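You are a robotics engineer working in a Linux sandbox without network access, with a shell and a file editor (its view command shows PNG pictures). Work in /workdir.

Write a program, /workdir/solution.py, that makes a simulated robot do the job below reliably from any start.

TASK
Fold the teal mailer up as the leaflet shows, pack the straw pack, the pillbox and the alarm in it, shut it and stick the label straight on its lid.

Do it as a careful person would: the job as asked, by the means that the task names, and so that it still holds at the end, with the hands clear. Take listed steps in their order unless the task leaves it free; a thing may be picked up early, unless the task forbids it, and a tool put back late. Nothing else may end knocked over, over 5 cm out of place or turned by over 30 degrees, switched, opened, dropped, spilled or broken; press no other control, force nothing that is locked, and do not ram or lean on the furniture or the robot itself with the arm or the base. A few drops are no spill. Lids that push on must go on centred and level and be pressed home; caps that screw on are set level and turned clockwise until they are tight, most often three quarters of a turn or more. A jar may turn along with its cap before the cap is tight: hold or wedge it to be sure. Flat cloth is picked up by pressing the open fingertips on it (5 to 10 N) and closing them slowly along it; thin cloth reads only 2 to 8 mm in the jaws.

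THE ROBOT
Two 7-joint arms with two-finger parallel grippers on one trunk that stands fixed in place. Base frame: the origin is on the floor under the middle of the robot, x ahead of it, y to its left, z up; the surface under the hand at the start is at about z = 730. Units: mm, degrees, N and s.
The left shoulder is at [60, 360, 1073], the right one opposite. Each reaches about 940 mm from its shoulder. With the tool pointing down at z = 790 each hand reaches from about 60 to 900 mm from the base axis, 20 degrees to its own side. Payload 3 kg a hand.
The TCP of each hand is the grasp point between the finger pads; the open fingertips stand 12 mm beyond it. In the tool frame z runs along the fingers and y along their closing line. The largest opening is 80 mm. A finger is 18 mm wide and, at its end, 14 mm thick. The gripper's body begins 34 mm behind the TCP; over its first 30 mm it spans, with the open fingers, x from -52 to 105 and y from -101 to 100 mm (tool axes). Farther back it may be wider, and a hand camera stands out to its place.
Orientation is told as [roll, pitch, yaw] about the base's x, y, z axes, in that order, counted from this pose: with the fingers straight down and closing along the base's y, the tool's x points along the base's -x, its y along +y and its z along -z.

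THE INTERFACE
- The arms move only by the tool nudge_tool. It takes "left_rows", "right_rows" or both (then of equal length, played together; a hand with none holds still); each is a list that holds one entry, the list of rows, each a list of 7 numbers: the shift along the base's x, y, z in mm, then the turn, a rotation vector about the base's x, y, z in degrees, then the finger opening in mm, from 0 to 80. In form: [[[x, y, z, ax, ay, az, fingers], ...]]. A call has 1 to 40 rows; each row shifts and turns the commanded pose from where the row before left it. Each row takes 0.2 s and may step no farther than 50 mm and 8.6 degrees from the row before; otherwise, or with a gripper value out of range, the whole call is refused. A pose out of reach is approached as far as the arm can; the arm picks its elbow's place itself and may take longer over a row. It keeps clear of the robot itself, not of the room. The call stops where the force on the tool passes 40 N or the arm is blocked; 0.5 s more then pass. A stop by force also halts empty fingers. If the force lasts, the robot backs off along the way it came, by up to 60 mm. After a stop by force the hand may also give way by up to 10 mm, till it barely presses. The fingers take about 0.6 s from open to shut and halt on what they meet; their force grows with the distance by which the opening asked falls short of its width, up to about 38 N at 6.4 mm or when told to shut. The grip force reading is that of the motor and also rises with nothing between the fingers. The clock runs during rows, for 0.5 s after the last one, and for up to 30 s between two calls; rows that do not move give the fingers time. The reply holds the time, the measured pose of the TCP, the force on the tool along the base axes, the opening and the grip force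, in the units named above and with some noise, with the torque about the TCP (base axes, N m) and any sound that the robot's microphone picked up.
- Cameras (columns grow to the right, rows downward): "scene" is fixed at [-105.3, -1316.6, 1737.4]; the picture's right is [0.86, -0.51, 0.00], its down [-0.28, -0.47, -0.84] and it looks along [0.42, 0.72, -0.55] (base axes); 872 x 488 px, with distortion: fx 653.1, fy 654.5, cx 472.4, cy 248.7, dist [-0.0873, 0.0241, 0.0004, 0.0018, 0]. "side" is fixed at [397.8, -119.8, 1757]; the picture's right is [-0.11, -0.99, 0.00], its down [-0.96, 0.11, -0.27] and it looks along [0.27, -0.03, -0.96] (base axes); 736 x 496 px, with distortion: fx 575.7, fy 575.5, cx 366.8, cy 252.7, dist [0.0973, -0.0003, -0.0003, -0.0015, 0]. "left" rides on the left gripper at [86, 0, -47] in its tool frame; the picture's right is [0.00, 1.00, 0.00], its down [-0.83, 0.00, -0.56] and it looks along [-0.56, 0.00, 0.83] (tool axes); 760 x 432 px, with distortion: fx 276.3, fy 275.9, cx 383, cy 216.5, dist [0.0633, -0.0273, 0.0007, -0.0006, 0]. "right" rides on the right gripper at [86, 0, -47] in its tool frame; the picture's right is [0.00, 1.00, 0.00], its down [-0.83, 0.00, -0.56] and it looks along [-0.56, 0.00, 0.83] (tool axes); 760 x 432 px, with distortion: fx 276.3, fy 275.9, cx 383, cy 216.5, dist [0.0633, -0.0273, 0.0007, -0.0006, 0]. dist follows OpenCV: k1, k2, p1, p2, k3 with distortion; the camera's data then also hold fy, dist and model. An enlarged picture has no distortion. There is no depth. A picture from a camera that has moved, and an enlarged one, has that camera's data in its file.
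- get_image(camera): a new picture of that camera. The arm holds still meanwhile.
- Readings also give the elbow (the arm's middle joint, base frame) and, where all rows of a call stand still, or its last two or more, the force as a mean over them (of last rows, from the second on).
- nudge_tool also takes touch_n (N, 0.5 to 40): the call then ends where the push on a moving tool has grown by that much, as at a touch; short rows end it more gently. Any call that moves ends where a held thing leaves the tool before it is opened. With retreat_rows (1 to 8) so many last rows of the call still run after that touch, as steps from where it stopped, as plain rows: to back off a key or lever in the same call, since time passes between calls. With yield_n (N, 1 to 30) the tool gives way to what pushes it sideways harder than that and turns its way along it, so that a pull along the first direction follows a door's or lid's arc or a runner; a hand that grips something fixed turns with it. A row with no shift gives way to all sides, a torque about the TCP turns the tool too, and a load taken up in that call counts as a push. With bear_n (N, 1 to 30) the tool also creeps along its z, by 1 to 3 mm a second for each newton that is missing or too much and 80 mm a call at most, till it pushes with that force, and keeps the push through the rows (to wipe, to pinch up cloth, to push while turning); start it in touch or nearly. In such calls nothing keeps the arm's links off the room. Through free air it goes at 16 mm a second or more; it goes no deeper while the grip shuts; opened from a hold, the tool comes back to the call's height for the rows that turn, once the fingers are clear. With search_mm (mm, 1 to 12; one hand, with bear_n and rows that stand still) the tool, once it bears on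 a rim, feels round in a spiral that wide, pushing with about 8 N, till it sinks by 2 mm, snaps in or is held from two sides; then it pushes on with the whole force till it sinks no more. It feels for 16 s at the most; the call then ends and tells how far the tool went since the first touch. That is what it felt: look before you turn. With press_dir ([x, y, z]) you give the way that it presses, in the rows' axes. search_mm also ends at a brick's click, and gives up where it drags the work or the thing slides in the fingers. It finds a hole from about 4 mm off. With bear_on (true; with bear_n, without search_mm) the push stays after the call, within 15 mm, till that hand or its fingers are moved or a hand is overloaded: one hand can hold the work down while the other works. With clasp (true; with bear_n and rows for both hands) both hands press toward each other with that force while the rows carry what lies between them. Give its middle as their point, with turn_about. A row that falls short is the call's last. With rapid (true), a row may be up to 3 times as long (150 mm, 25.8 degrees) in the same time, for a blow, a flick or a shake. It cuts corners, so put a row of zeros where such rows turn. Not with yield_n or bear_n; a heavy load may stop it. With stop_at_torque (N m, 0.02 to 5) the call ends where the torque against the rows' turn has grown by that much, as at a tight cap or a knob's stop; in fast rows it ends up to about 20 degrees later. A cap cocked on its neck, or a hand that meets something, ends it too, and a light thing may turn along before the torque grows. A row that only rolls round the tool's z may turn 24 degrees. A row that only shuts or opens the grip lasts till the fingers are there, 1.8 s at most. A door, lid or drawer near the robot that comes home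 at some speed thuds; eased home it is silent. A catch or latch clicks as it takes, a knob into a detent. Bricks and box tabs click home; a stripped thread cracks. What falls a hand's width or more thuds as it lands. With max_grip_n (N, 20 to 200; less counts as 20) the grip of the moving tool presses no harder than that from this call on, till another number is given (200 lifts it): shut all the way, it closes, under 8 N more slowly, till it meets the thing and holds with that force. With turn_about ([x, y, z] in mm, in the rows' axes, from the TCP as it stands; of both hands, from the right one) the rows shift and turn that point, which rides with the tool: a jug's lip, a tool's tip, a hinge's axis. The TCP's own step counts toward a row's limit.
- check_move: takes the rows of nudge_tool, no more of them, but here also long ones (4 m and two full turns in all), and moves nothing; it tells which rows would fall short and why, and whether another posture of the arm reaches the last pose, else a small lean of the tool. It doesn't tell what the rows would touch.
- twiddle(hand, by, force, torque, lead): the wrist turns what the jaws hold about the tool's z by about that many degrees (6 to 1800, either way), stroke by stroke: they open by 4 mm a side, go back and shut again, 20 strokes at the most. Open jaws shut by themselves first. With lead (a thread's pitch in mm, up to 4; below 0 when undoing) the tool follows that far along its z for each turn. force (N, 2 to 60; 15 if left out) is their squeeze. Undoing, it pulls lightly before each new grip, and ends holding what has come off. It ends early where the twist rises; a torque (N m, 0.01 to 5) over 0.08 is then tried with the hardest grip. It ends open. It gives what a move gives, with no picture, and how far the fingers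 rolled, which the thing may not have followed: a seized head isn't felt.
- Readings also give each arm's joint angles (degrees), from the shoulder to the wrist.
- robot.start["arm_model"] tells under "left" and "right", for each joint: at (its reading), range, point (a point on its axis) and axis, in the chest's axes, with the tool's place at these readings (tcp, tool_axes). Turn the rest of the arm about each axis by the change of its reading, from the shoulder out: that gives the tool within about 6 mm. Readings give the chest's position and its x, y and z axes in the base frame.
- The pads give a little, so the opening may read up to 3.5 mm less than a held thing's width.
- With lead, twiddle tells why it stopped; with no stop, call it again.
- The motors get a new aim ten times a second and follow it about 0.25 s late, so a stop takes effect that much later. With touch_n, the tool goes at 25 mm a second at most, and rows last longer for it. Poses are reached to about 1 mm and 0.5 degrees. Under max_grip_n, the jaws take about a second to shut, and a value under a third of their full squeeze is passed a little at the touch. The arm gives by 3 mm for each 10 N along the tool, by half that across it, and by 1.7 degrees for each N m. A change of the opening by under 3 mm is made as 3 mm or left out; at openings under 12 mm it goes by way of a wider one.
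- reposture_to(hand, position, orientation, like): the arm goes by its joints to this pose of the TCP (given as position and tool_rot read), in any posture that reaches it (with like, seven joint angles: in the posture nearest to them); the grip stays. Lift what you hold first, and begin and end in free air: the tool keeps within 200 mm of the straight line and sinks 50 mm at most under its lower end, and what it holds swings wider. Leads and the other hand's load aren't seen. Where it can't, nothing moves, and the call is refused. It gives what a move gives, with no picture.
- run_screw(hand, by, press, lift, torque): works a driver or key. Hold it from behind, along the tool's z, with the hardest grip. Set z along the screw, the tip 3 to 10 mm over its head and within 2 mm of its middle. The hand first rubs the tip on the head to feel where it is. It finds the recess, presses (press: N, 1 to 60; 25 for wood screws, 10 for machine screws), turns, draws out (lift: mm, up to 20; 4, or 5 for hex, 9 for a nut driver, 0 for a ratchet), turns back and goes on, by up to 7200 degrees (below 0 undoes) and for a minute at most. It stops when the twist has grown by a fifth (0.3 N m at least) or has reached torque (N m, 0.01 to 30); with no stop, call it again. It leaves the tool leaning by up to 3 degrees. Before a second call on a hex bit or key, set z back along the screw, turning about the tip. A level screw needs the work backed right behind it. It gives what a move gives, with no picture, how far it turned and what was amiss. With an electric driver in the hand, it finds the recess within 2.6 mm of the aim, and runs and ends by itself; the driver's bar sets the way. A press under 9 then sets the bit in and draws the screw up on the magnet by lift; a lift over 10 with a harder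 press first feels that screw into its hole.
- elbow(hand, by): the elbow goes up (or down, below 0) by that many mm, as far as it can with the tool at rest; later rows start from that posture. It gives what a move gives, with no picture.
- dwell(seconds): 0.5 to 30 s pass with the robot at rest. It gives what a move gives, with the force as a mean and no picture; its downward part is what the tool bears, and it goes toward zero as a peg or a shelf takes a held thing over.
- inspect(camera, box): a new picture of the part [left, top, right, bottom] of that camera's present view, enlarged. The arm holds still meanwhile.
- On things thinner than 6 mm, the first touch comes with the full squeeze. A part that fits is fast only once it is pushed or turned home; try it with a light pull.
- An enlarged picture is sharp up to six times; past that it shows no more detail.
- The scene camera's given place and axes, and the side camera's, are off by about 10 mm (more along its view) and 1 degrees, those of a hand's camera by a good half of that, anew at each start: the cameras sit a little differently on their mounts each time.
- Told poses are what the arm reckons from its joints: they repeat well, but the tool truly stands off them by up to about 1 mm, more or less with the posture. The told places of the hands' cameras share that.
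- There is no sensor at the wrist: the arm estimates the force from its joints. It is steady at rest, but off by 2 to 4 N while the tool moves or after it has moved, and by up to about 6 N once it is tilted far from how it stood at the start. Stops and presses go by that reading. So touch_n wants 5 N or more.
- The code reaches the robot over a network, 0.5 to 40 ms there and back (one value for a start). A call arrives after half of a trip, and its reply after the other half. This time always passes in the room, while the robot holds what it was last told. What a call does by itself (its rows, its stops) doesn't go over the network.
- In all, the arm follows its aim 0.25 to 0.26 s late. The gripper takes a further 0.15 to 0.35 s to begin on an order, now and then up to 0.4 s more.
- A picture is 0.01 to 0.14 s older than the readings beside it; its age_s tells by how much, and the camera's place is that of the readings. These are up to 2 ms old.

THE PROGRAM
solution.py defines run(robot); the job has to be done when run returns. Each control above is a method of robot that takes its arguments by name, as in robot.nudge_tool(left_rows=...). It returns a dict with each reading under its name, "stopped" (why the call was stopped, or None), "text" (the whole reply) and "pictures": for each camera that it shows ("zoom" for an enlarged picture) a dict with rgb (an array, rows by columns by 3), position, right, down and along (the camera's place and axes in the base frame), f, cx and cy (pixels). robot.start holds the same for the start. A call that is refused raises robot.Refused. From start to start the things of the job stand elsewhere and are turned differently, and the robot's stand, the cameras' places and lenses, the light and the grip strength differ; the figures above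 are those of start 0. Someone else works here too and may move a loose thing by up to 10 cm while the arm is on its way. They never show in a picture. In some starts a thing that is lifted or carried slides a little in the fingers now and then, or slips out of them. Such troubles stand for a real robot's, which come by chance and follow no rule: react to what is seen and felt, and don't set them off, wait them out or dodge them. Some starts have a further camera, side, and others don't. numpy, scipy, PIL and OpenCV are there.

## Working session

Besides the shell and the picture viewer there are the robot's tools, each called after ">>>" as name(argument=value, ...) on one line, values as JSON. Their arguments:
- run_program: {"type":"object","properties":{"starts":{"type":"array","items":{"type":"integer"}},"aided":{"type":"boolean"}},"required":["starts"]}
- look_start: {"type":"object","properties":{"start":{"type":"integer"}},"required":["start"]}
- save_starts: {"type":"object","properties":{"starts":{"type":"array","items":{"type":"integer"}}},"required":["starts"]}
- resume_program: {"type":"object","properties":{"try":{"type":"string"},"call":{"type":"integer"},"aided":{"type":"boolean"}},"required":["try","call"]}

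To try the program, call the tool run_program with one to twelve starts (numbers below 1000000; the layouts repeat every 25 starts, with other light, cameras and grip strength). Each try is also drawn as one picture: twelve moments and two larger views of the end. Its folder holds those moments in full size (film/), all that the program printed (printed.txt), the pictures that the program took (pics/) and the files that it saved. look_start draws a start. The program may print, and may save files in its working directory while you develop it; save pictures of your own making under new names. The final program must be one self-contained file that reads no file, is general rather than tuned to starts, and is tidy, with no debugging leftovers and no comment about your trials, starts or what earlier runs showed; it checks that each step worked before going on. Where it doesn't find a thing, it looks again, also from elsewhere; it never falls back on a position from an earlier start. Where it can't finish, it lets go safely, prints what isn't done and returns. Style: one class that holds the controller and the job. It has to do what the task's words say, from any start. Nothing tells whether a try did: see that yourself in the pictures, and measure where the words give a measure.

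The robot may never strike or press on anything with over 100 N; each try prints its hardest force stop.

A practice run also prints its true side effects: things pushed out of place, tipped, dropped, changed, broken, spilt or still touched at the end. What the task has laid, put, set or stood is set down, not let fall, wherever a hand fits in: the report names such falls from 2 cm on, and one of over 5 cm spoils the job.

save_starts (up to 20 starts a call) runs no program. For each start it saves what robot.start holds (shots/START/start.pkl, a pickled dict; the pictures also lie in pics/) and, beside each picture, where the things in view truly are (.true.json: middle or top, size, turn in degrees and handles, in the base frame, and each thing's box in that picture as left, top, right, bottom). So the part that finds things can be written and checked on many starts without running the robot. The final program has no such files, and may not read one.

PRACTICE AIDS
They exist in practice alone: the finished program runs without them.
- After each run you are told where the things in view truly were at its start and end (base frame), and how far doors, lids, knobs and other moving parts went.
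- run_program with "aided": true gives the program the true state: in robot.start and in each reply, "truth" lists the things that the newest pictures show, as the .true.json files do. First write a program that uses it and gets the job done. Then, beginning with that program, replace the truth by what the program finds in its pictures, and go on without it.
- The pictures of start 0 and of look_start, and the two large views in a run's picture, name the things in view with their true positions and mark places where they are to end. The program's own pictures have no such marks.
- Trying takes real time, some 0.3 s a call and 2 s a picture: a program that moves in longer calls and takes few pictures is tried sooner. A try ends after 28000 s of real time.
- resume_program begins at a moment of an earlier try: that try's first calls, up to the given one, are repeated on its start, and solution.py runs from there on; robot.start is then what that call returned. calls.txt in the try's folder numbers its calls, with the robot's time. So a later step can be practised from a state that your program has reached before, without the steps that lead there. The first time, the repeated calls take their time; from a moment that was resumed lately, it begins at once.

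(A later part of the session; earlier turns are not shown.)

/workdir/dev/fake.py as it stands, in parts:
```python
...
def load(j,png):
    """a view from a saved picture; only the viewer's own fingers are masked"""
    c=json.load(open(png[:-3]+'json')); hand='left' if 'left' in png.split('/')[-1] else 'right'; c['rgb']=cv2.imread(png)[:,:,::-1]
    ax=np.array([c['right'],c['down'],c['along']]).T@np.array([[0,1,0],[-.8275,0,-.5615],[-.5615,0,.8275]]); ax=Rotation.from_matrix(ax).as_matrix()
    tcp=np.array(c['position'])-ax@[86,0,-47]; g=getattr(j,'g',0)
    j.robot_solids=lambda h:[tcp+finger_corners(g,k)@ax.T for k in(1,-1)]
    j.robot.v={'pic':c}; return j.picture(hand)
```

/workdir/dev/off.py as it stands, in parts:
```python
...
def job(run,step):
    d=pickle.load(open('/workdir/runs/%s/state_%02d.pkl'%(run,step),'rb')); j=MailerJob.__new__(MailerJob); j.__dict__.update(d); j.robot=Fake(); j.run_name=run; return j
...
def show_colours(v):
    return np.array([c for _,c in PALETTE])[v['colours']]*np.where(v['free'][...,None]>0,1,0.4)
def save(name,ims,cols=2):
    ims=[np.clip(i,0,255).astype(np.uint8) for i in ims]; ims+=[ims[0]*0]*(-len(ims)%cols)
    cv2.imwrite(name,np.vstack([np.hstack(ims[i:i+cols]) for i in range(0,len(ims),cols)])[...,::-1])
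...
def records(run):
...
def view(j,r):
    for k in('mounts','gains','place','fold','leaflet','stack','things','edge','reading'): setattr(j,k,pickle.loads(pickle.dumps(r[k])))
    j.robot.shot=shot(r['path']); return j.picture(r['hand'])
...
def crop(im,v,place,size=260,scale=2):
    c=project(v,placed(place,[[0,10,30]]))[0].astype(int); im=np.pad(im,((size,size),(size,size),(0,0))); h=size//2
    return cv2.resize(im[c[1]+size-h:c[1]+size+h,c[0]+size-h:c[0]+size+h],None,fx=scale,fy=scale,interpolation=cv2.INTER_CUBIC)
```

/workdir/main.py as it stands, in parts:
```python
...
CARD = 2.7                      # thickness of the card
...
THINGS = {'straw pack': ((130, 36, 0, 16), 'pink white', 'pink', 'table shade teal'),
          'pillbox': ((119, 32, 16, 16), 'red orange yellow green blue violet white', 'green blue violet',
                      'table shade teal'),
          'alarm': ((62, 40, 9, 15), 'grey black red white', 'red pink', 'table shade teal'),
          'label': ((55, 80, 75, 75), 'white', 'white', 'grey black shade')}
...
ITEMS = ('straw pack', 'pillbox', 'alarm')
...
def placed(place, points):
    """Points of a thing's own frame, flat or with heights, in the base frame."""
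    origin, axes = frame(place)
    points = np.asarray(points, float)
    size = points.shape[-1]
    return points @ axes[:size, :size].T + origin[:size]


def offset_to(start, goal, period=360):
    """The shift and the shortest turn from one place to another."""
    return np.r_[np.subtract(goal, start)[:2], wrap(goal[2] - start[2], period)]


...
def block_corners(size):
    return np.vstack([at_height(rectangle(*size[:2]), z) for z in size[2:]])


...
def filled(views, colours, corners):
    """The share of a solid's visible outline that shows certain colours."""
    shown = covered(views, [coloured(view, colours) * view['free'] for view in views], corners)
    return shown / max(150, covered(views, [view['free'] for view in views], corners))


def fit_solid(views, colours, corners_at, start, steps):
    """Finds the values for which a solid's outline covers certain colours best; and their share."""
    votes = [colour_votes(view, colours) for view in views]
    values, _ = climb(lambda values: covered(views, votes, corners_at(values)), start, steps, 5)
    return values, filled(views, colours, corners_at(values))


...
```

```bash
cd /workdir; sed -n 1,56p src/a_head.py; sed -n 236,332p src/a_head.py; cat dev/off.py
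```

```text
"""Folds the teal mailer, packs it, shuts it and labels it with two arms and their cameras.

Units are mm, degrees, N and s. The mailer's frame has its origin under the middle of the floor
panel, X along the long side, Y toward the lid and Z up. A pose is (TCP, tool axes, jaw opening).
Steps that are done on both sides are written for the right side and mirrored for the left.
"""
from contextlib import suppress
from functools import partial

import cv2
import numpy as np
from scipy.spatial.distance import cdist
from scipy.spatial.transform import Rotation

HANDS = ('left', 'right')
SIDES = {1: 'right', -1: 'left'}
TABLE = 730.0
UP = np.array([0.0, 0.0, 1.0])
TOOL_DOWN = np.diag([-1.0, 1.0, -1.0])
TIP = 12.3                      # from the TCP to the fingertips
CARD = 2.7                      # thickness of the card
HALF = CARD / 2
LID_TOP = 65.7
SET_TIME = 10                   # a crease that is held bent for so long springs back least
ELBOW_ROOM = 600.0              # with the hands so far ahead the elbows swing freely
GIVE = 0.35                     # how far an arm yields to each newton along its tool
TRAVEL = 250                    # fingertips at this height pass over the upright lid

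COLOURS = {'table': (140, 125, 97), 'pink': (165, 100, 120), 'red': (125, 40, 35),
           'orange': (150, 75, 32), 'yellow': (150, 120, 28), 'green': (45, 95, 48),
           'teal': (40, 88, 86), 'blue': (40, 63, 112), 'violet': (78, 45, 108),
           'grey': (80, 80, 77), 'white': (180, 177, 166), 'black': (42, 44, 46), 'shade': (38, 34, 26)}
LIGHTS = {'table': (1, 0.5), 'grey': (1,), 'white': (1,), 'shade': (1,)}
PALETTE = [(name, np.multiply(colour, light)) for name, colour in COLOURS.items()
           for light in LIGHTS.get(name, (1, 0.5, 0.27))]
PAPER = 'white table'           # in a warm shadow the label's paper takes on the table's hue
# For each thing: length, width, foot and top of its coloured part; its colours; the colours
# that tell it from the others; and the colours around it.
THINGS = {'straw pack': ((130, 36, 0, 16), 'pink white', 'pink', 'table shade teal'),
          'pillbox': ((119, 32, 16, 16), 'red orange yellow green blue violet white', 'green blue violet',
                      'table shade teal'),
          'alarm': ((62, 40, 9, 15), 'grey black red white', 'red pink', 'table shade teal'),
          'label': ((55, 80, 75, 75), 'white', 'white', 'grey black shade')}
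FEEDER = (120, 118, 0, 75)
ITEMS = ('straw pack', 'pillbox', 'alarm')
LEAFLET = np.array([(-210, 0, 0), (210, 0, 0), (210, 96, 265), (-210, 96, 265)], float)
LABEL_AHEAD = 43                # from the feeder's middle to the label's
LABEL_TAB = 26                  # the stiff end of the label that overhangs the peel bar
LABEL_GRIP = 17                 # how much of that the fingers take
LABEL_X = 21                    # where the leaflet shows the label on the lid
PLAN_STEP = 4                   # the grid on which the table is mapped
PLAN = np.mgrid[200.0:1100:PLAN_STEP, -700.0:750:PLAN_STEP].transpose(1, 2, 0)


# ---------------------------------------------------------------------------- geometry

# ---------------------------------------------------------------------------- pictures

def aim_view(view, mount):
    """The view with its camera set off from the told place by a turn and a shift of its mount."""
    axes = turn(mount[:3]) @ view['told axes']
    return dict(view, axes=axes, eye=view['told eye'] + mount[3:] @ view['told axes'])


def project(view, points):
    seen = (points - view['eye']) @ view['axes'].T
    depth = np.maximum(seen[..., 2], 5)
    x, y = seen[..., 0] / depth, seen[..., 1] / depth
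    k1, k2, p1, p2, k3 = view['dist']
    r2 = np.minimum(x * x + y * y, 3)
    gain = 1 + r2 * (k1 + r2 * (k2 + r2 * k3))
    u = x * gain + 2 * p1 * x * y + p2 * (r2 + 2 * x * x)
    v = y * gain + p1 * (r2 + 2 * y * y) + 2 * p2 * x * y
    return np.clip(np.stack([u, v], -1) * view['focal'] + view['centre'], -5000, 5000)


def sample(image, pixels):
    pixels = np.asarray(pixels, np.float32)
    return cv2.remap(image, pixels[..., 0], pixels[..., 1], cv2.INTER_LINEAR,
                     borderMode=cv2.BORDER_CONSTANT)


def paint(shape, polygons, scale=1.0):
    mask = np.zeros(shape, np.uint8)
    for polygon in polygons:
        corners = np.round(((polygon + 0.5) * scale - 0.5) * 8).astype(np.int32)
        cv2.fillPoly(mask, [corners], 1, shift=3)
    return mask


def hull(pixels):
    return cv2.convexHull(pixels.astype(np.float32))[:, 0]


def hide(view, solids):
    """Marks what some convex solids cover in a view as not to be used."""
    outlines = [hull(project(view, solid)) for solid in solids
                if ((solid - view['eye']) @ view['axes'][2]).min() > 10]
    view['free'] = view['free'] * (1 - cv2.dilate(paint(view['free'].shape, outlines), np.ones((15, 15))))


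def block_corners(size):
    return np.vstack([at_height(rectangle(*size[:2]), z) for z in size[2:]])


def overlap(votes, polygons, scale=1.0):
    """The sum of a map of votes within the polygons."""
    return cv2.sumElems(votes * paint(votes.shape, polygons, scale))[0]


def name_colours(rgb):
    """For each pixel, the number of the nearest in PALETTE; hue counts more than brightness."""
    def features(colours):
        logs = np.log(colours + 10)
        return logs - 0.72 * logs.mean(-1, keepdims=True)

    known = features(np.array([colour for _, colour in PALETTE], np.float32))
    seen = features(cv2.GaussianBlur(rgb, (0, 0), 0.7))
    return np.argmax(seen @ known.T - (known ** 2).sum(1) / 2, -1).astype(np.uint8)


def coloured(view, names):
    return np.array([name in names.split() for name, _ in PALETTE])[view['colours']]


def colour_votes(view, wanted, tolerated='grey'):
    """+1 where a view shows the wanted colours, 0 where tolerated ones or the robot, else -1."""
    return np.float32(np.where(coloured(view, wanted), 1, coloured(view, tolerated) - 1)) * view['free']


def covered(views, votes, corners):
    """The sum of the views' votes within the outline of a solid."""
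    return sum(overlap(vote, [hull(project(view, corners))]) for view, vote in zip(views, votes))


def filled(views, colours, corners):
    """The share of a solid's visible outline that shows certain colours."""
    shown = covered(views, [coloured(view, colours) * view['free'] for view in views], corners)
    return shown / max(150, covered(views, [view['free'] for view in views], corners))


def fit_solid(views, colours, corners_at, start, steps):
    """Finds the values for which a solid's outline covers certain colours best; and their share."""
    votes = [colour_votes(view, colours) for view in views]
    values, _ = climb(lambda values: covered(views, votes, corners_at(values)), start, steps, 5)
    return values, filled(views, colours, corners_at(values))


def plan_patch(length, width, yaw):
    """A rectangle as a filter on the grid of PLAN."""
    return paint((51, 51), [25 + placed((0, 0, yaw), rectangle(length, width))[:, ::-1] / PLAN_STEP])


"""Offline views from a run's pictures."""
import sys,pickle,json,glob,os,numpy as np,cv2
sys.path.insert(0,'/workdir')
import main; from main import *
np.set_printoptions(precision=1,suppress=True,linewidth=220)
class Fake:
    Refused=ValueError
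    def get_image(s,camera): return {'pictures':{camera:s.shot}}
def job(run,step):
    d=pickle.load(open('/workdir/runs/%s/state_%02d.pkl'%(run,step),'rb')); j=MailerJob.__new__(MailerJob); j.__dict__.update(d); j.robot=Fake(); j.run_name=run; return j
def shot(path):
    d=json.load(open(path[:-4]+'.json')); d['rgb']=cv2.imread(path)[...,::-1].copy(); return d
def view_old(j,n,jaws=80):
    p=glob.glob('/workdir/runs/%s/pics/%03d_*.png'%(j.run_name,n))[0]; hand=p.split('_')[-1][:-4]; s=shot(p); j.robot.shot=s
    A=np.array([s['right'],s['down'],s['along']]); C=np.array([[0,1,0],[-.829,0,-.559],[-.559,0,.829]]); ax=Rotation.from_matrix(A.T@C).as_matrix(); tcp=np.array(s['position'])-ax@[86,0,-47]
    j.robot_solids=lambda viewer:[tcp+finger_corners(jaws,sg)@ax.T for sg in (1,-1)]
    j.measured=lambda h:(tcp,ax,jaws)
    return j.picture(hand)
def show_colours(v):
    return np.array([c for _,c in PALETTE])[v['colours']]*np.where(v['free'][...,None]>0,1,0.4)
def save(name,ims,cols=2):
    ims=[np.clip(i,0,255).astype(np.uint8) for i in ims]; ims+=[ims[0]*0]*(-len(ims)%cols)
    cv2.imwrite(name,np.vstack([np.hstack(ims[i:i+cols]) for i in range(0,len(ims),cols)])[...,::-1])
def draw(im,v,corners,col=(255,0,255)):
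    cv2.polylines(im,[np.round(hull(project(v,corners))*8).astype(np.int32)],True,col,1,cv2.LINE_AA,3); return im
def records(run):
    f=open('/workdir/runs/%s/views.pkl'%run,'rb'); out=[]
    while True:
        try: out.append(pickle.load(f))
        except EOFError: break
    pics=sorted(p for p in glob.glob('/workdir/runs/%s/pics/*.png'%run) if not p.split('/')[-1].startswith('000') and p.endswith(('left.png','right.png')))
    eyes=[(p,np.array(json.load(open(p[:-4]+'.json'))['position'])) for p in pics]; k=0
    for r in out:
        while np.abs(eyes[k][1]-r['eye']).max()>.06: k+=1
        r['path']=eyes[k][0]; k+=1
    return out
def view(j,r):
    for k in('mounts','gains','place','fold','leaflet','stack','things','edge','reading'): setattr(j,k,pickle.loads(pickle.dumps(r[k])))
    j.robot.shot=shot(r['path']); return j.picture(r['hand'])
def true_fold(r): return {n[12:]:t['now'] for n,t in r['truth'].items() if 'now' in t and n.startswith('teal mailer ')}
def crop(im,v,place,size=260,scale=2):
    c=project(v,placed(place,[[0,10,30]]))[0].astype(int); im=np.pad(im,((size,size),(size,size),(0,0))); h=size//2
    return cv2.resize(im[c[1]+size-h:c[1]+size+h,c[0]+size-h:c[0]+size+h],None,fx=scale,fy=scale,interpolation=cv2.INTER_CUBIC)
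```

```bash
cd /workdir; ls runs | awk -F_ '{print $1}' | sort | uniq -c | tail -22; grep -h "packed\|INTERRUPTED the item\|held" runs/093_start424/log.txt | cut -c1-200; sed -n 255,270p src/c_paths.py; sed -n 30,47p src/c_paths.py; sed -n 108,178p src/g_plan.py
```

```text
      1 072
      1 073
      1 074
      1 075
      1 076
      6 077
      8 078
      8 079
      1 080
      1 081
      1 082
      1 083
      1 084
      8 085
      2 086
      8 087
      3 088
      1 089
      1 090
      1 091
     12 092
     12 093
      STOP call 485 stopped in row 5 (left hand): the held thing left the tool; the commanded pose is now the measured one
   INTERRUPTED the item slipped out of the fingers ['in_place:2022', 'pack:1911', 'check_hold:1855']
   packed straw pack False (array([-381.6,  -65.2,    8. ]), np.float64(0.7952769385227327), 0)
      held straw pack [ 0.   0.8 -1.5] (array([ 0.7,  0.2, 12.4]), array([ 0. ,  0. , 12.3]), -91.0, 10)
   packed straw pack True (array([ 0.1,  5.9, 11. ]), np.float64(-1.2520938482534234), 0)
      held pillbox [-3.   9.4  5.2] (array([-0.6,  0.2, 11.9]), array([0. , 0. , 4.3]), 89.0, 10)
   packed pillbox True (array([ 0.7,  3.4, 27. ]), np.float64(-1.014763945812831), 0)
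      STOP call 554 stopped in row 19 (left hand): the held thing left the tool; the commanded pose is now the measured one
   INTERRUPTED the item slipped out of the fingers ['in_place:2022', 'pack:1911', 'check_hold:1855']
   packed alarm True (array([-130.3,  117.5,    7. ]), np.float64(-1.1219123008784777), 180)
      STOP call 605 stopped in row 5 (left hand): the held thing left the tool; the commanded pose is now the measured one
      held label [-3.4 -2.6  2. ] (array([-0.1,  1.6, 34.9]), array([ 0. ,  2.3, 30.6]), -90.0, 42)


def packing_path(shift, width, z):
    """Takes an item, gripped 8 mm over its foot, down between the front wall and the lid."""
    lean = 10 if z < 30 else 6
    low = max(z + 9 + width / 2 * cos_sin(lean)[1], 27)

    def tip(y, height, jaws=0):
        return pose((shift, y, height), tool(0, lean, -90), jaws)

    return dict(bring=([tip(-30, 130)], 25, 8),
                approach=([tip(-15, 95), tip(3, low + 25)], 15, 8),
                lower=([tip(3, low)], 4, 8),
                leave=([tip(3, low + 25, width + 6), tip(-15, 95, width + 6), tip(-40, 170, width + 6)], 15, 8))


    tip = np.array((153, 63.5) if camera % 180 else (148, 68.5)) + out
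    return pose((*corner * tip, z), tool(camera), 0)


def grips_for(name):
    """Ways to grip an item, in its own frame: (pose, width, awkwardness). Only 0 to 10 can pack."""
    length, width = THINGS[name][0][:2]
    ways = [(camera, width, shift) for camera in (0, 180) for shift in (0, -18, 18)]
    ways += [(camera, length, 0) for camera in (90, 270) if length < 70]
    return [(pose((shift, 0, 8), tool(camera, lean, camera + 180), min(span + 18, 80)), span,
             abs(shift) / 4 + lean + 25 * (span != width))
            for camera, span, shift in ways for lean in (0, 20, 32, 44)]


def descent(place, grip):
    """Poses by which the hand comes down to a grip on an item."""
    return [lifted(posed(place, [grip])[0], height) for height in (120, 40, 0)]

        return count, cage

    def mailer(self, place=None):
        """Points on the mailer as it is folded now, by default where it is."""
        return mailer_points(self.place if place is None else place, self.fold)

    def open_mailer(self):
        """The same as it will stand to be packed."""
        return mailer_points(self.lid_place, {**dict.fromkeys(self.fold, 90), **OPEN})

    def grip_cost(self, place, grip, around, margin=6):
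        """How badly the left hand gets at an item that lies at a place."""
        poses = descent(place, grip)
        turned = abs(heading('left', poses[0][1]))
        return (6 * max(0, overreach(self.arms['left'], poses) + 2) + 0.05 * turned + max(0, turned - 125)
                + 4 * max(0, margin - box_gap(HAND_BOXES, poses, around)))

    def surroundings(self, name, mailer):
        return np.vstack([self.fixtures, mailer]
                         + [self.item_points(other) for other in self.loose_items() if other != name])

    def best_grip(self, name, mailer):
        around, place = self.surroundings(name, mailer), self.things[name]

        def cost(way):
            swing = turn_between(self.aim['left'][1], posed(place, [way[0]])[0][1])
            return way[2] + self.grip_cost(place, way[0], around) + 0.03 * np.linalg.norm(swing)

        return min(grips_for(name), key=cost)

    def grip_room(self, name, mailer):
        """How near the hand comes to the mailer in the best grip on an item."""
        return box_gap(HAND_BOXES, descent(self.things[name], self.best_grip(name, mailer)[0]), mailer)

    def footprint(self):
        """Boxes round the mailer once its back wall stands."""
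        return TRAY_BOXES[1:] if self.rolled() else TRAY_BOXES

    def rolled(self):
        return all(self.fold[name] > 45 and name not in self.bent for name in ('left outer wall', 'right outer wall'))

    def place_aside(self, name):
        """A place for the mailer that leaves the hand room to grip an item."""
        obstacles = [self.fixtures, *map(self.item_points, self.loose_items())]

        def cost(place):
            sweep = sliding(self.footprint(), self.place, place)
            return (3 * shortfall(self.grip_room(name, self.mailer(place)), 25)
                    + 0.05 * np.linalg.norm(place - self.place)
                    + 5 * sum(shortfall(sweep_gap(sweep, points), 15) for points in obstacles))

        places = [self.place + (x, y, 0) for x in (-80, -40, 0, 40, 80) for y in range(-160, 161, 40)]
        return min((place for place in places if max(420, self.edge + 60) < place[0] < 640), key=cost)

    def parking_place(self, name, grip, sweep):
        """A place for an item that is out of the way, and where it can be gripped for packing."""
        size, around, later = THINGS[name][0], self.surroundings(name, self.mailer()), self.open_mailer()
        plain_grips = [way for way, _, awkward in grips_for(name) if not awkward]

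        def cost(place):
            points = block_points(place, size)
            crowd = box_gap(np.array([block_corners(size)[[0, 6]]]), [(*frame(place), 0)], around)
            return (3 * max(0, 35 - sweep_gap(sweep, points)) + 2 * max(0, 45 - crowd)
                    + 3 * max(0, self.edge + 30 - points[:, 0].min(), points[:, 1].max() + 30 - self.left_edge)
                    + self.grip_cost(place, grip, around) + 0.2 * max(0, place[0] - 700)
                    + min(self.grip_cost(place, way, later, 30) for way in plain_grips)
                    + 0.02 * np.hypot(*offset_to(self.things[name], place)[:2]))

        places = [np.array([x, y, yaw]) for x in np.arange(self.edge + 50, 800, 30)
                  for y in np.arange(self.left_edge - 50, 100, -25) for yaw in (0, 90, 180, 270)]
        return min((place for place in places if abs(heading('left', frame(place)[1] @ grip[1])) < 100), key=cost)
```

```bash
cd /workdir; cat src/e_move.py
```

```text
class MailerJob:
    """The controller of both arms, and the job that it does."""

    def __init__(self, robot):
        self.robot = robot
        self.reading = robot.start
        self.arms = {hand: arm_model(robot.start, hand) for hand in HANDS}
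        self.aim = {hand: self.measured(hand) for hand in HANDS}
        self.holder = None              # the hand that holds the mailer in place
        self.carrier = None             # the hand that carries an item or the label
        self.load = None                # the item that was picked up last: name, grip and width
        self.pinching = {}              # the hands that have card in their fingers, and where they took it
        self.clicked = self.interrupted = False
        self.felt = {}                  # the height that each hand reads when it touches the table
        self.mounts = {hand: np.zeros(6) for hand in HANDS}
        self.gains = {}
        self.views = []                 # the newest views of the mailer
        self.place = None               # the mailer's x, y and yaw
        self.fold = {name: 0.0 for name in PANELS if name != 'floor'}
        self.bent = set()               # the creases that are no longer known to be flat
        self.edge = self.left_edge = self.leaflet = None
        self.things = {}                # the places of the label and of the items still to be packed
        self.fixtures = None            # points on the leaflet and the feeder
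        self.wall_place = self.tray_place = self.lid_place = None
        self.stack = CARD               # the height of what is packed

    # ------------------------------------------------------------------------ moving

    def measured(self, hand):
        axes = Rotation.from_euler('xyz', self.reading[f'{hand}_tool_rot'], degrees=True).as_matrix()
        jaws = float(np.clip(self.reading[f'{hand}_gripper_width'], 0, 80))
        return np.array(self.reading[f'{hand}_position'], float), axes @ TOOL_DOWN, jaws

    def joints(self, hand):
        return np.array(self.reading[f'{hand}_joint angles'], float)

    def settle(self, *hands):
        """Counts the next moves from where the hands are measured to be."""
        for hand in hands:
            self.aim[hand] = gripping(self.measured(hand), self.aim[hand][2])

    def play(self, steps, **options):
        """Sends one call; gives the reason if it was stopped or fell short."""
        rows = {hand: [] for hand in steps[0]}
        for step in steps:
            for hand, (tcp, axes, jaws) in step.items():
                start, start_axes, _ = self.aim[hand]
                rows[hand].append([float(value) for value in (*tcp - start, *turn_between(start_axes, axes), jaws)])
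            self.aim.update(step)
        self.reading = self.robot.nudge_tool(**{f'{hand}_rows': [rows[hand]] for hand in rows}, **options)
        self.clicked |= 'click' in self.reading['text']
        reason = self.reading['stopped'] or next((key for key in self.reading if 'out of reach' in key), None)
        if reason:
            self.settle(*rows)
        return reason

    def move(self, paths, speed=40, spin=8, **options):
        """Takes one or both hands along their paths; raises if something is in the way."""
        steps, resumed = divided(self.aim, paths, speed, spin), 0
        while steps:
            sent, steps = steps[:40], steps[40:]
            reason = self.play(sent, **options)
            if not reason:
                continue
            offsets = [max(np.linalg.norm(tcp - self.aim[hand][0])
                           + 2 * np.linalg.norm(turn_between(axes, self.aim[hand][1]))
                           for hand, (tcp, axes, _) in step.items()) for step in sent]
            reached = int(np.argmin(offsets))
            if 'out of reach' in reason and offsets[-1] < 12:
                continue
            harmless = any(words in reason for words in ('near the other arm', 'left the tool'))
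            if resumed == 3 or not harmless or any(map(self.lost_card, self.pinching)):
                raise RuntimeError(reason)
            resumed += 1
            steps = sent[min(reached + 1, len(sent) - 1):] + steps
            steps = divided(self.aim, {hand: [step[hand] for step in steps] for hand in paths}, speed + 1, 8.5)

    def feel(self, hand, poses, speed=4, spin=8, **options):
        """A short move that may well end early, at a touch; tells whether it did."""
        return bool(self.play(divided(self.aim, {hand: poses}, speed, spin), **options))

    def work(self, side, poses, speed=30, spin=8, **options):
        """Takes the hand of one side through poses in the mailer's frame."""
        self.move({SIDES[side]: posed(self.place, poses, side)}, speed, spin, **options)

    def strokes(self, side, path, *names):
        for name in names:
            self.work(side, *path[name])

    def shift(self, hand, height, speed=25):
        self.move({hand: [lifted(self.aim[hand], height)]}, speed)

    def set_jaws(self, hand, jaws):
        self.move({hand: [gripping(self.aim[hand], jaws)] * 4})

    def wait(self, seconds):
        self.reading = self.robot.dwell(seconds=seconds)

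    def bear(self, hand, force, rows=6, keep=False):
        """Presses straight down with a force, and keeps that up afterward if asked to."""
        for _ in range(3):
            stopped = self.play([{hand: self.aim[hand]}] * rows, bear_n=force, bear_on=keep,
                                press_dir=[0.0, 0.0, -1.0])
            self.settle(hand)
            if not stopped:
                self.aim[hand] = lifted(self.aim[hand], -GIVE * force)
                return

    def press(self, side, touch, force, keep=False):
        """Comes down to the pose in which the hand touches something, and presses on that."""
        self.work(side, [lifted(touch, 14)], 25)
        self.settle(SIDES[side])
        self.work(side, [lifted(touch, 4)], 4)
        self.feel(SIDES[side], posed(self.place, [lifted(touch, -2.2)], side), 1.3)
        self.bear(SIDES[side], force, keep=keep)

    def touch_table(self, *hands):
        """Sets fingertips lightly on the table, and counts their heights from it as it is felt."""
        for _ in range(2):
            if not self.play(divided(self.aim, {hand: [tip_at(self.aim[hand], -2.6)] for hand in hands}, 0.7, 8)):
                break
        for hand in hands:
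            felt = self.measured(hand)[0][2] - TABLE - TIP
            if felt > 1.7:
                raise RuntimeError('the fingertips came down on something')
            self.felt[hand] = felt if felt > -1.3 else 0.3          # nothing is felt beyond the table's edge
            self.aim[hand] = lifted(self.aim[hand], -self.felt[hand])

    def trim_heights(self):
        """Makes up for most of what the hands are measured to stand over or under their aims."""
        for hand in HANDS:
            error = self.measured(hand)[0][2] - self.felt[hand] - self.aim[hand][0][2]
            self.aim[hand] = lifted(self.aim[hand], 0.6 * error)

    def posture_costs(self, hand, postures, path):
        """Follows a path from each of some postures: what that costs, and the arm's balls on the way."""
        arm = self.arms[hand]
        passed = follow(arm, postures, path)
        balls = arm_balls(arm, passed)
        points = np.vstack([self.fixtures[::3], mailer_points(self.place, self.fold, ('lid', 'tuck flap'))])
        forearm = balls[:, :, FOREARM]
        apart = cdist(forearm.reshape(-1, 3), points).min(1).reshape(forearm.shape[:3])
        clear = (np.minimum(apart, forearm[..., 2] - TABLE) - BALL_RADII[FOREARM]).min((0, 2))
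        elbows = (balls[:, :, 0] - arm['points'][0]) * [1, -arm['sign'], 1]
        unsure = shortfall(np.abs(passed[..., 1]), 20) * cos_sin(passed[..., 2])[1] ** 4     # the elbow may tip over
        costs = (8 * shortfall(joint_room(arm, passed).min(0), 12) + 4 * shortfall(clear, 30) + 3 * unsure.max(0)
                 + 3 * shortfall(passed[..., 5].min(0), 8) + 0.1 * np.abs(passed[..., 4]).max(0)
                 + 0.5 * shortfall(elbows[..., 1].min(0), -130) + 0.1 * shortfall(elbows[..., 2].min(0), 150)
                 + 0.05 * np.abs(passed[-1, :, 2]))
        return costs, balls

    def reposture(self, hand, goal, posture):
        """Goes to a pose by the joints; tells whether the arm found a way."""
        turned = Rotation.from_matrix(goal[1] @ TOOL_DOWN).as_euler('xyz', degrees=True)
        try:
            self.reading = self.robot.reposture_to(hand=hand, position=goal[0].tolist(),
                                                   orientation=turned.tolist(), like=posture.tolist())
        except self.robot.Refused:
            return False
        self.settle(hand)
        return True

    def swing_elbow(self, hand, chain, now, best):
        goal, numbers = self.aim[hand], np.linspace(now, best, (abs(best - now) + 5) // 6 + 1)[1:]
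        return all(self.reposture(hand, goal, chain[round(number)]) for number in numbers)

    def unwind(self, hand):
        """Stands the upper arm upright and turns it half round if the shoulder has wound itself up."""
        chain, now = elbow_swings(self.arms[hand], self.joints(hand))
        upright = np.abs(chain[:, 1]).argmin()
        swivel, tilt, twist, *rest = chain[upright]
        if abs(twist) > 100 and self.swing_elbow(hand, chain, now, upright):
            half = 180 * np.sign(twist)
            self.reposture(hand, self.aim[hand], np.r_[swivel + half, -tilt, twist - half, rest])

    def arrange(self, paths):
        """Swings the elbows to where both arms can follow their paths, clear of each other."""
        if not self.carrier:
            self.move({hand: [(np.maximum(tcp, [ELBOW_ROOM, -np.inf, 0]), axes, jaws)]
                       for hand, (tcp, axes, jaws) in self.aim.items()})
            for hand in HANDS:
                self.unwind(hand)
        steps = divided(self.aim, paths, 60, 20)
        swings = [elbow_swings(self.arms[hand], self.joints(hand)) for hand in HANDS]
        costs, balls = [], []
        for hand, (chain, now) in zip(HANDS, swings):
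            cost, passed = self.posture_costs(hand, chain, [step[hand] for step in steps])
            costs.append(cost + 4 * (np.arange(len(chain)) != now))
            balls.append(passed)
        gaps = np.min([arm_gap(left[:, None], right) for left, right in zip(*balls)], 0)
        total = crowding(gaps) + costs[0][:, None] + costs[1]
        for hand, (chain, now), best in zip(HANDS, swings, np.unravel_index(total.argmin(), total.shape)):
            self.swing_elbow(hand, chain, now, best)

    def jump(self, hand, path):
        """Goes by the joints to a path's first pose, in the posture that suits the path best."""
        arm, other = self.arms[hand], HANDS[hand == 'left']
        postures = postures_for(arm, *path[0][:2], self.joints(hand), 200)
        if len(postures):
            costs, balls = self.posture_costs(hand, postures, path)
            costs += crowding(arm_gap(balls, arm_balls(self.arms[other], self.joints(other))).min(0))
            costs += 0.1 * np.abs(postures - self.joints(hand))[:, :5].sum(1)
            if any(self.reposture(hand, path[0], posture) for posture in postures[costs.argsort()[:24:4]]):
                return
        raise RuntimeError(f'the {hand} arm finds no way there')

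    def over(self, start):
        """The pose straight above one, in which the hand is clear of all of the mailer."""
        return overhead(start, max(60, self.mailer()[:, 2].max() - TABLE + 32))

    def way_out(self, hand, start):
        """The poses by which a hand rises clear of the mailer, drawing off toward its own side."""
        return [lifted(start, 45), moved(self.over(lifted(start, 45)), (0, -50 * self.arms[hand]['sign'], 0))]

    def begin(self, side, path, grasps):
        """From rest: brings the other hand over its grasp on the mailer, both arms well arranged."""
        worker, self.holder = SIDES[side], SIDES[-side]
        rest, poses = self.rests(rest=ASIDE)[worker], posed(self.place, poses_of(path), side)
        poses = [self.over(poses[0]), *poses, self.over(poses[-1]), rest]
        grasps = posed(self.place, grasps, -side)
        way_in = self.way_out(self.holder, lifted(grasps[0], 15))[::-1]
        self.arrange({worker: [rest] * (len(grasps) + 2) + poses + [rest] * 2,
                      self.holder: way_in + grasps + grasps[-1:] * len(poses) + way_in[::-1]})
        self.move({worker: [rest] * 2, self.holder: way_in}, 35)

    def begin_holding(self, side, path, hold):
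        """Holds the mailer down with the other hand, and brings this one to the start of its path."""
        touch, force = HOLDS[hold]
        self.begin(side, path, [touch])
        self.press(-side, touch, force, keep=True)
        self.approach(side, path)

    def begin_clamping(self, side, path, *grasps):
        """The same with the front wall in the other hand, which may go on to further poses later."""
        self.begin(side, path, [gripping(grasps[0], 44), *grasps])
        self.work(-side, [gripping(grasps[0], 44)], 15)
        self.pinch(self.holder)
        self.approach(side, path)

    def approach(self, side, path):
        poses, speed, spin = path['approach']
        self.move({SIDES[side]: [self.over(*posed(self.place, poses[:1], side))]}, 35)
        self.work(side, poses, speed, spin)

    def travel(self, hand, goal, speed=30):
        """Goes to a pose, no higher over the table than the mailer and the fixtures require."""
        around = np.vstack([self.fixtures, self.mailer()])
        for height in (45, 90, 135, 190, TRAVEL + 20):
            path = [overhead(self.aim[hand], height), overhead(goal, height)]
            passed = [step[hand] for step in divided({hand: path[0]}, {hand: path}, 20, 8)]
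            ends = box_gap(LOADED_BOXES, [self.aim[hand], goal], around)
            if box_gap(LOADED_BOXES, passed, around) > min(18, ends - 2):
                break
        self.move({hand: path + [goal]}, speed)

    def way_round(self, hand, goal, postures):
        """If a hand is or will be turned far: poses high up that turn it the way its wrist has room for."""
        ends = overhead(self.aim[hand]), overhead(goal)
        first, last = (heading(hand, axes) for _, axes, _ in ends)
        if max(abs(first), abs(last)) < 110:
            return []
        spot = np.r_[560, self.rests(rest=ASIDE)[hand][0][1:]]
        return min((winding(*ends, spot, last - first - full) for full in (0, 360 * np.sign(last - first))),
                   key=lambda way: self.posture_costs(hand, postures, way + [goal])[0].min())

    def prepare(self, goal):
        """Gets the left arm ready to travel to a pose: has the other one stand aside, places its elbow,
        and turns its wrist if that goes far."""
        if self.carrier:
            way = self.way_round('left', goal, self.joints('left')[None])
        else:
            aside = moved(self.aim['right'], (0, min(0, goal[0][1] - 320 - self.aim['right'][0][1]), 0))
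            self.move({'left': [overhead(self.aim['left'])], 'right': [aside]})
            way = self.way_round('left', goal, elbow_swings(self.arms['left'], self.joints('left'))[0])
            path = way + [overhead(goal), goal]
            self.arrange({'left': path, 'right': [aside] * len(path)})
        self.move({'left': way}, 25)

    def rests(self, aside=0, place=None, rest=REST):
        """Where the hands wait and look from: either side of the mailer, or moved aside from there."""
        x, y, _ = self.place if place is None else place
        station = (np.clip(x, 440, 650) + aside, y, -90)
        return {hand: posed(station, [lifted(rest, abs(aside))], side)[0] for side, hand in SIDES.items()}

    def pinch(self, hand):
        self.set_jaws(hand, 0)
        self.pinching[hand] = self.aim[hand]
        if self.lost_card(hand):
            raise RuntimeError('the card is not in the fingers')

    def lost_card(self, hand):
        return self.aim[hand][2] == 0 and self.measured(hand)[2] < CARD / 2

    def unpinch(self, hand):
        """Lets go of the card; the hand that holds the mailer sets that down first."""
        if hand in self.pinching:
            taken = self.pinching.pop(hand)
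            if hand == self.holder and not self.lost_card(hand):
                self.feel(hand, [taken], 6, 3)
            self.set_jaws(hand, min(80, self.measured(hand)[2] + 33))
            self.move({hand: [withdrawn(self.aim[hand], 45)]}, 15)

    def rise(self):
        """Takes both hands up clear of the mailer, the one that holds that last."""
        for hand in sorted(HANDS, key=lambda hand: hand == self.holder):
            self.unpinch(hand)
            if hand == self.holder:
                self.move({hand: self.way_out(hand, self.aim[hand])}, 30)
            elif self.over(self.aim[hand])[0][2] > self.aim[hand][0][2] + 20:
                self.move({hand: [self.over(self.aim[hand])]}, 30)
            if self.holder not in (None, hand):
                self.move({hand: [self.rests(rest=ASIDE)[hand]]})
        self.holder = None

    def rest(self, aside=0):
        """Brings the hands to where they wait; draws them apart if they are in each other's way."""
        for _ in range(4):
            with suppress(RuntimeError):
                self.rise()
                for hand, rest in self.rests(aside).items():
                    self.move({hand: self.way_round(hand, rest, self.joints(hand)[None])}, 25)
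                self.move({hand: [gripping(rest, 0 if hand == self.carrier else 80)]
                           for hand, rest in self.rests(aside).items()})
                self.settle(*HANDS)
                return
            for hand in sorted(HANDS, key=lambda hand: hand == self.holder):
                self.feel(hand, [moved(self.aim[hand], (0, -45 * self.arms[hand]['sign'], 40))], 12)
        raise RuntimeError('the hands cannot be drawn back')
```

```bash
cd /workdir/dev; export OMP_NUM_THREADS=1 OPENBLAS_NUM_THREADS=1; cat > t_pk0.py <<'E'
from off import *
import re
data=[]
for d in sorted(glob.glob('/workdir/runs/*/views.pkl')):
    run=d.split('/')[-2]
    if int(run[:3])<77 or not os.path.exists('/workdir/runs/%s/state_16.pkl'%run) or not os.path.exists('/workdir/runs/%s/state_12.pkl'%run): continue
    calls=[pickle.load(open('/workdir/runs/%s/state_%02d.pkl'%(run,s),'rb'))['calls'] for s in (13,14,15,16)]
    R=records(run); 
    pairs=[(a,b) for a,b in zip(R,R[1:]) if a['hand']=='left' and b['hand']=='right' and 'look' in a['by'][-3:] and 'look' in b['by'][-3:] and b['call']==a['call']+1]
    for k,c in enumerate(calls):
        p=[p for p in pairs if p[1]['call']<=c][-1]
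        st=pickle.load(open('/workdir/runs/%s/state_%02d.pkl'%(run,13+k),'rb'))
        data.append((run,k,p,st['place'],st['fold']))
    print(run,end=' ',flush=True)
pickle.dump(data,open('/tmp/pk.pkl','wb')); print(len(data))
E
timeout 550 python t_pk0.py
```

```text
077_start1 077_start12 077_start16 077_start6 077_start7 078_start0 078_start23 078_start3 078_start4 078_start5 078_start9 079_start10 079_start11 079_start13 079_start15 079_start17 079_start18 079_start2 085_start135 085_start14 085_start16 085_start19 085_start20 085_start21 085_start22 085_start24 087_start19 087_start206 087_start208 087_start211 087_start213 087_start217 087_start223 092_start209 092_start301 092_start303 092_start304 092_start305 092_start307 092_start312 092_start315 092_start318 092_start319 093_start300 093_start302 093_start304 093_start406 093_start410 093_start414 093_start416 093_start420 093_start421 093_start422 093_start423 093_start424 220
```

```bash
cd /workdir/dev; export OMP_NUM_THREADS=1 OPENBLAS_NUM_THREADS=1; cat > t_pk1.py <<'E'
from off import *
data=pickle.load(open('/tmp/pk.pkl','rb')); ims=[]
for run,k,p,place,fold in data:
    if run in ('093_start424','093_start414','092_start305','087_start213') and k>=2:
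        j=job(run,13)
        for r in p:
            v=view(j,r); ims+= [crop(v['rgb']*1.3,v,place,130,2),crop(show_colours(v),v,place,130,2)]
save('/tmp/pk1.png',ims,8)
E
python t_pk1.py
```

```text
(no output)
```

View /tmp/pk1.png

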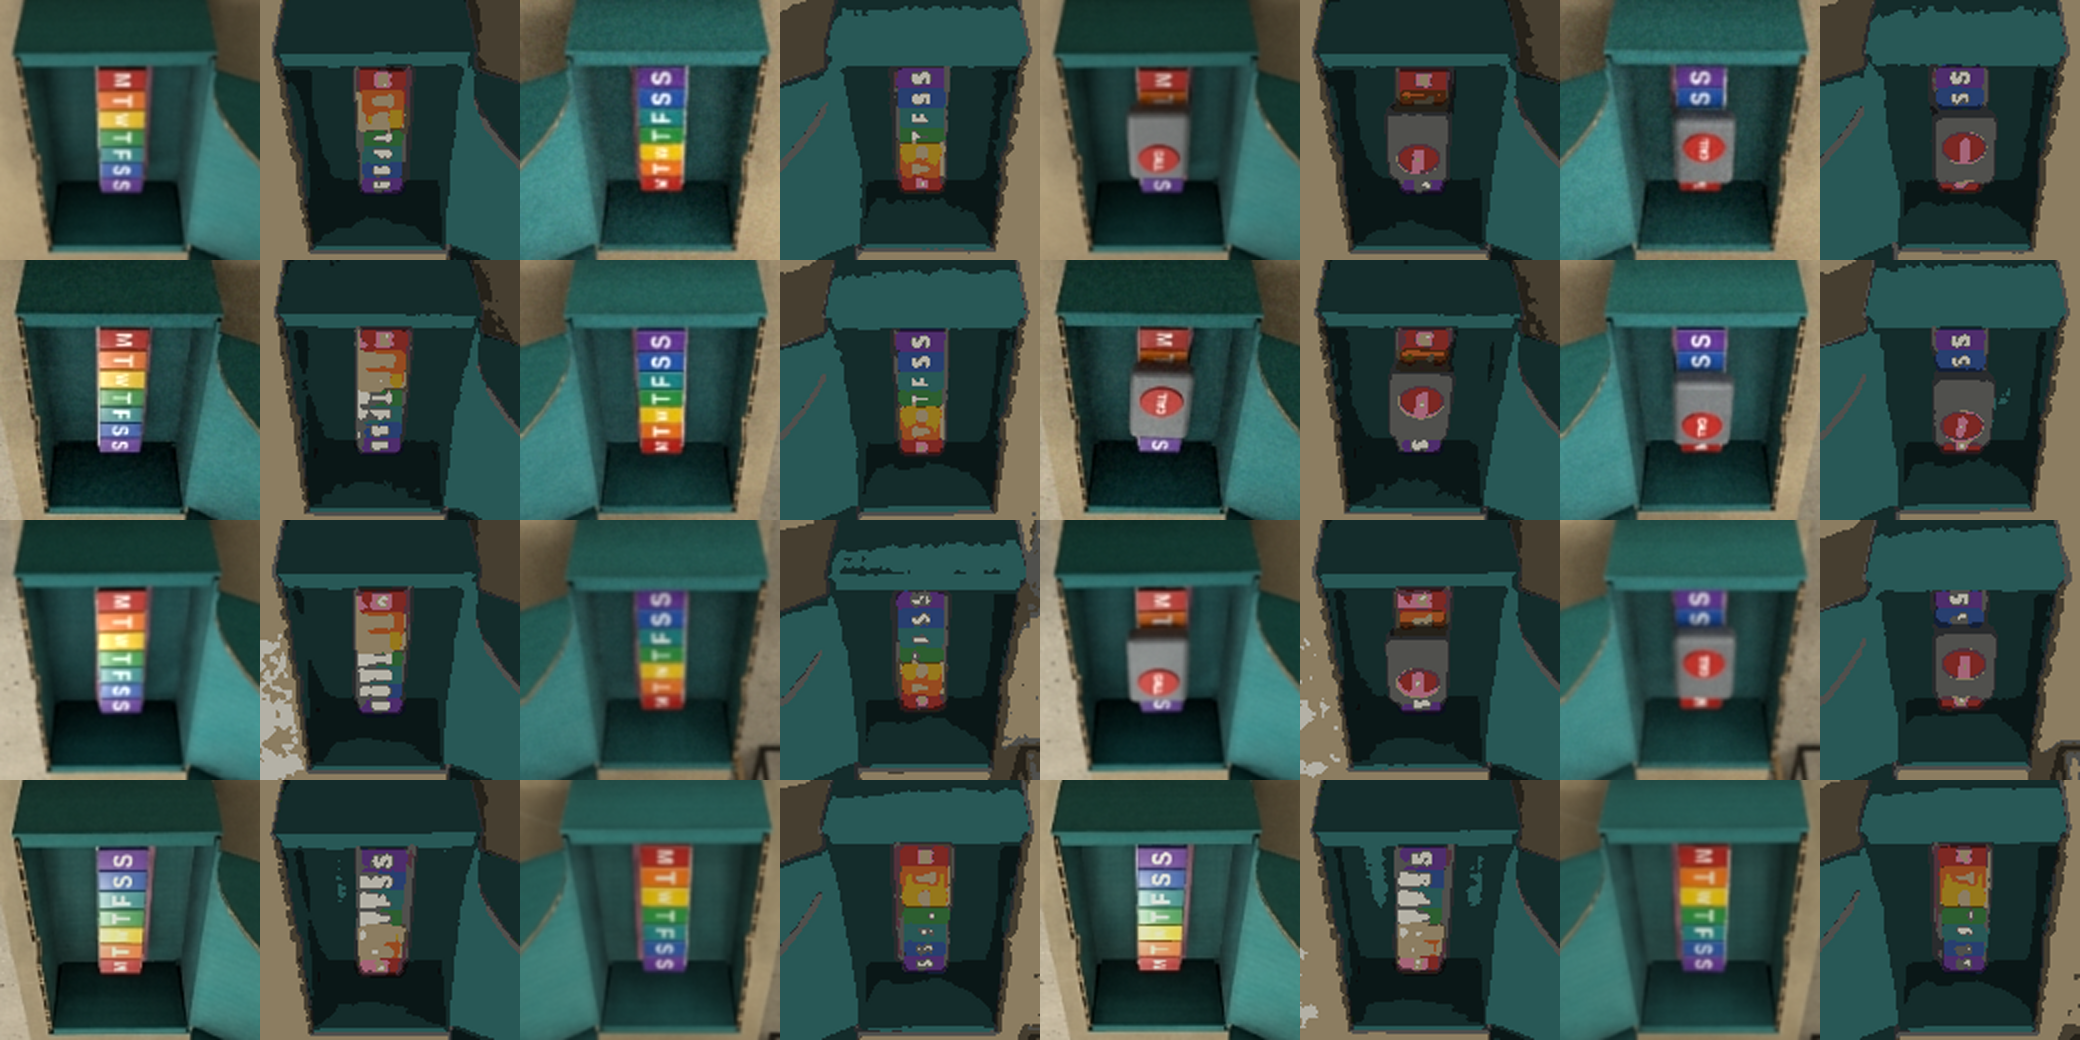

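```bash
cd /workdir/dev; export OMP_NUM_THREADS=1 OPENBLAS_NUM_THREADS=1; cat > t_pk2.py <<'E'
from off import *
data=pickle.load(open('/tmp/pk.pkl','rb')); out={}
TELL={'straw pack':'pink','pillbox':'orange yellow green blue violet','alarm':'grey'}
H=np.cumsum([CARD]+[THINGS[n][0][3] for n in ITEMS])
for run,k,p,place,fold in data:
    j=job(run,13); V=[view(j,r) for r in p]
    for i,name in enumerate(ITEMS):
        if k not in (i,i+1): continue
        size=THINGS[name][0]
        corners=block_corners((min(size[0],90),size[1]-4,H[i+1]))
        pl,share=fit_solid(V,TELL[name],lambda q:placed(q,corners),place,(12,12,8))
        inner=filled(V,TELL[name],placed(place,block_corners((150,84,H[i+1]))))
        out.setdefault((name,k-i),[]).append((share,inner,np.hypot(*offset_to(place,pl)[:2]),run))
for key,v in out.items():
    v.sort(); a=np.array([x[:3] for x in v]); print(key,'share',np.round(np.percentile(a[:,0],[0,5,50,95,100]),2).tolist(),'inner',np.round(np.percentile(a[:,1],[0,5,50,95,100]),3).tolist(),'off',np.percentile(a[:,2],[50,100]), v[0][3],v[-1][3], np.round(np.sort(a[:,1])[:3],3).tolist())
E
python t_pk2.py
```

```text
('straw pack', 0) share [0.0, 0.0, 0.0, 0.0, 0.0] inner [0.0, 0.0, 0.0, 0.0, 0.0] off [12.1 26.2] 092_start305 092_start307 [0.0, 0.0, 0.0]
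('straw pack', 1) share [0.81, 0.86, 0.92, 0.98, 0.99] inner [0.242, 0.254, 0.275, 0.295, 0.298] off [6.2 8.1] 077_start12 087_start213 [0.242, 0.248, 0.254]
('pillbox', 0) share [0.0, 0.0, 0.0, 0.0, 0.0] inner [0.0, 0.0, 0.0, 0.0, 0.0] off [12.  32.9] 077_start7 078_start0 [0.0, 0.0, 0.0]
('pillbox', 1) share [0.17, 0.41, 0.51, 0.59, 0.62] inner [0.043, 0.1, 0.123, 0.142, 0.15] off [15.4 17.1] 077_start1 093_start416 [0.043, 0.097, 0.099]
('alarm', 0) share [0.09, 0.1, 0.16, 0.23, 0.26] inner [0.022, 0.028, 0.039, 0.055, 0.062] off [22.5 44.3] 093_start416 085_start135 [0.022, 0.026, 0.026]
('alarm', 1) share [0.22, 0.56, 0.64, 0.66, 0.66] inner [0.053, 0.123, 0.135, 0.141, 0.144] off [ 3.  41.6] 093_start424 085_start22 [0.053, 0.113, 0.122]
```

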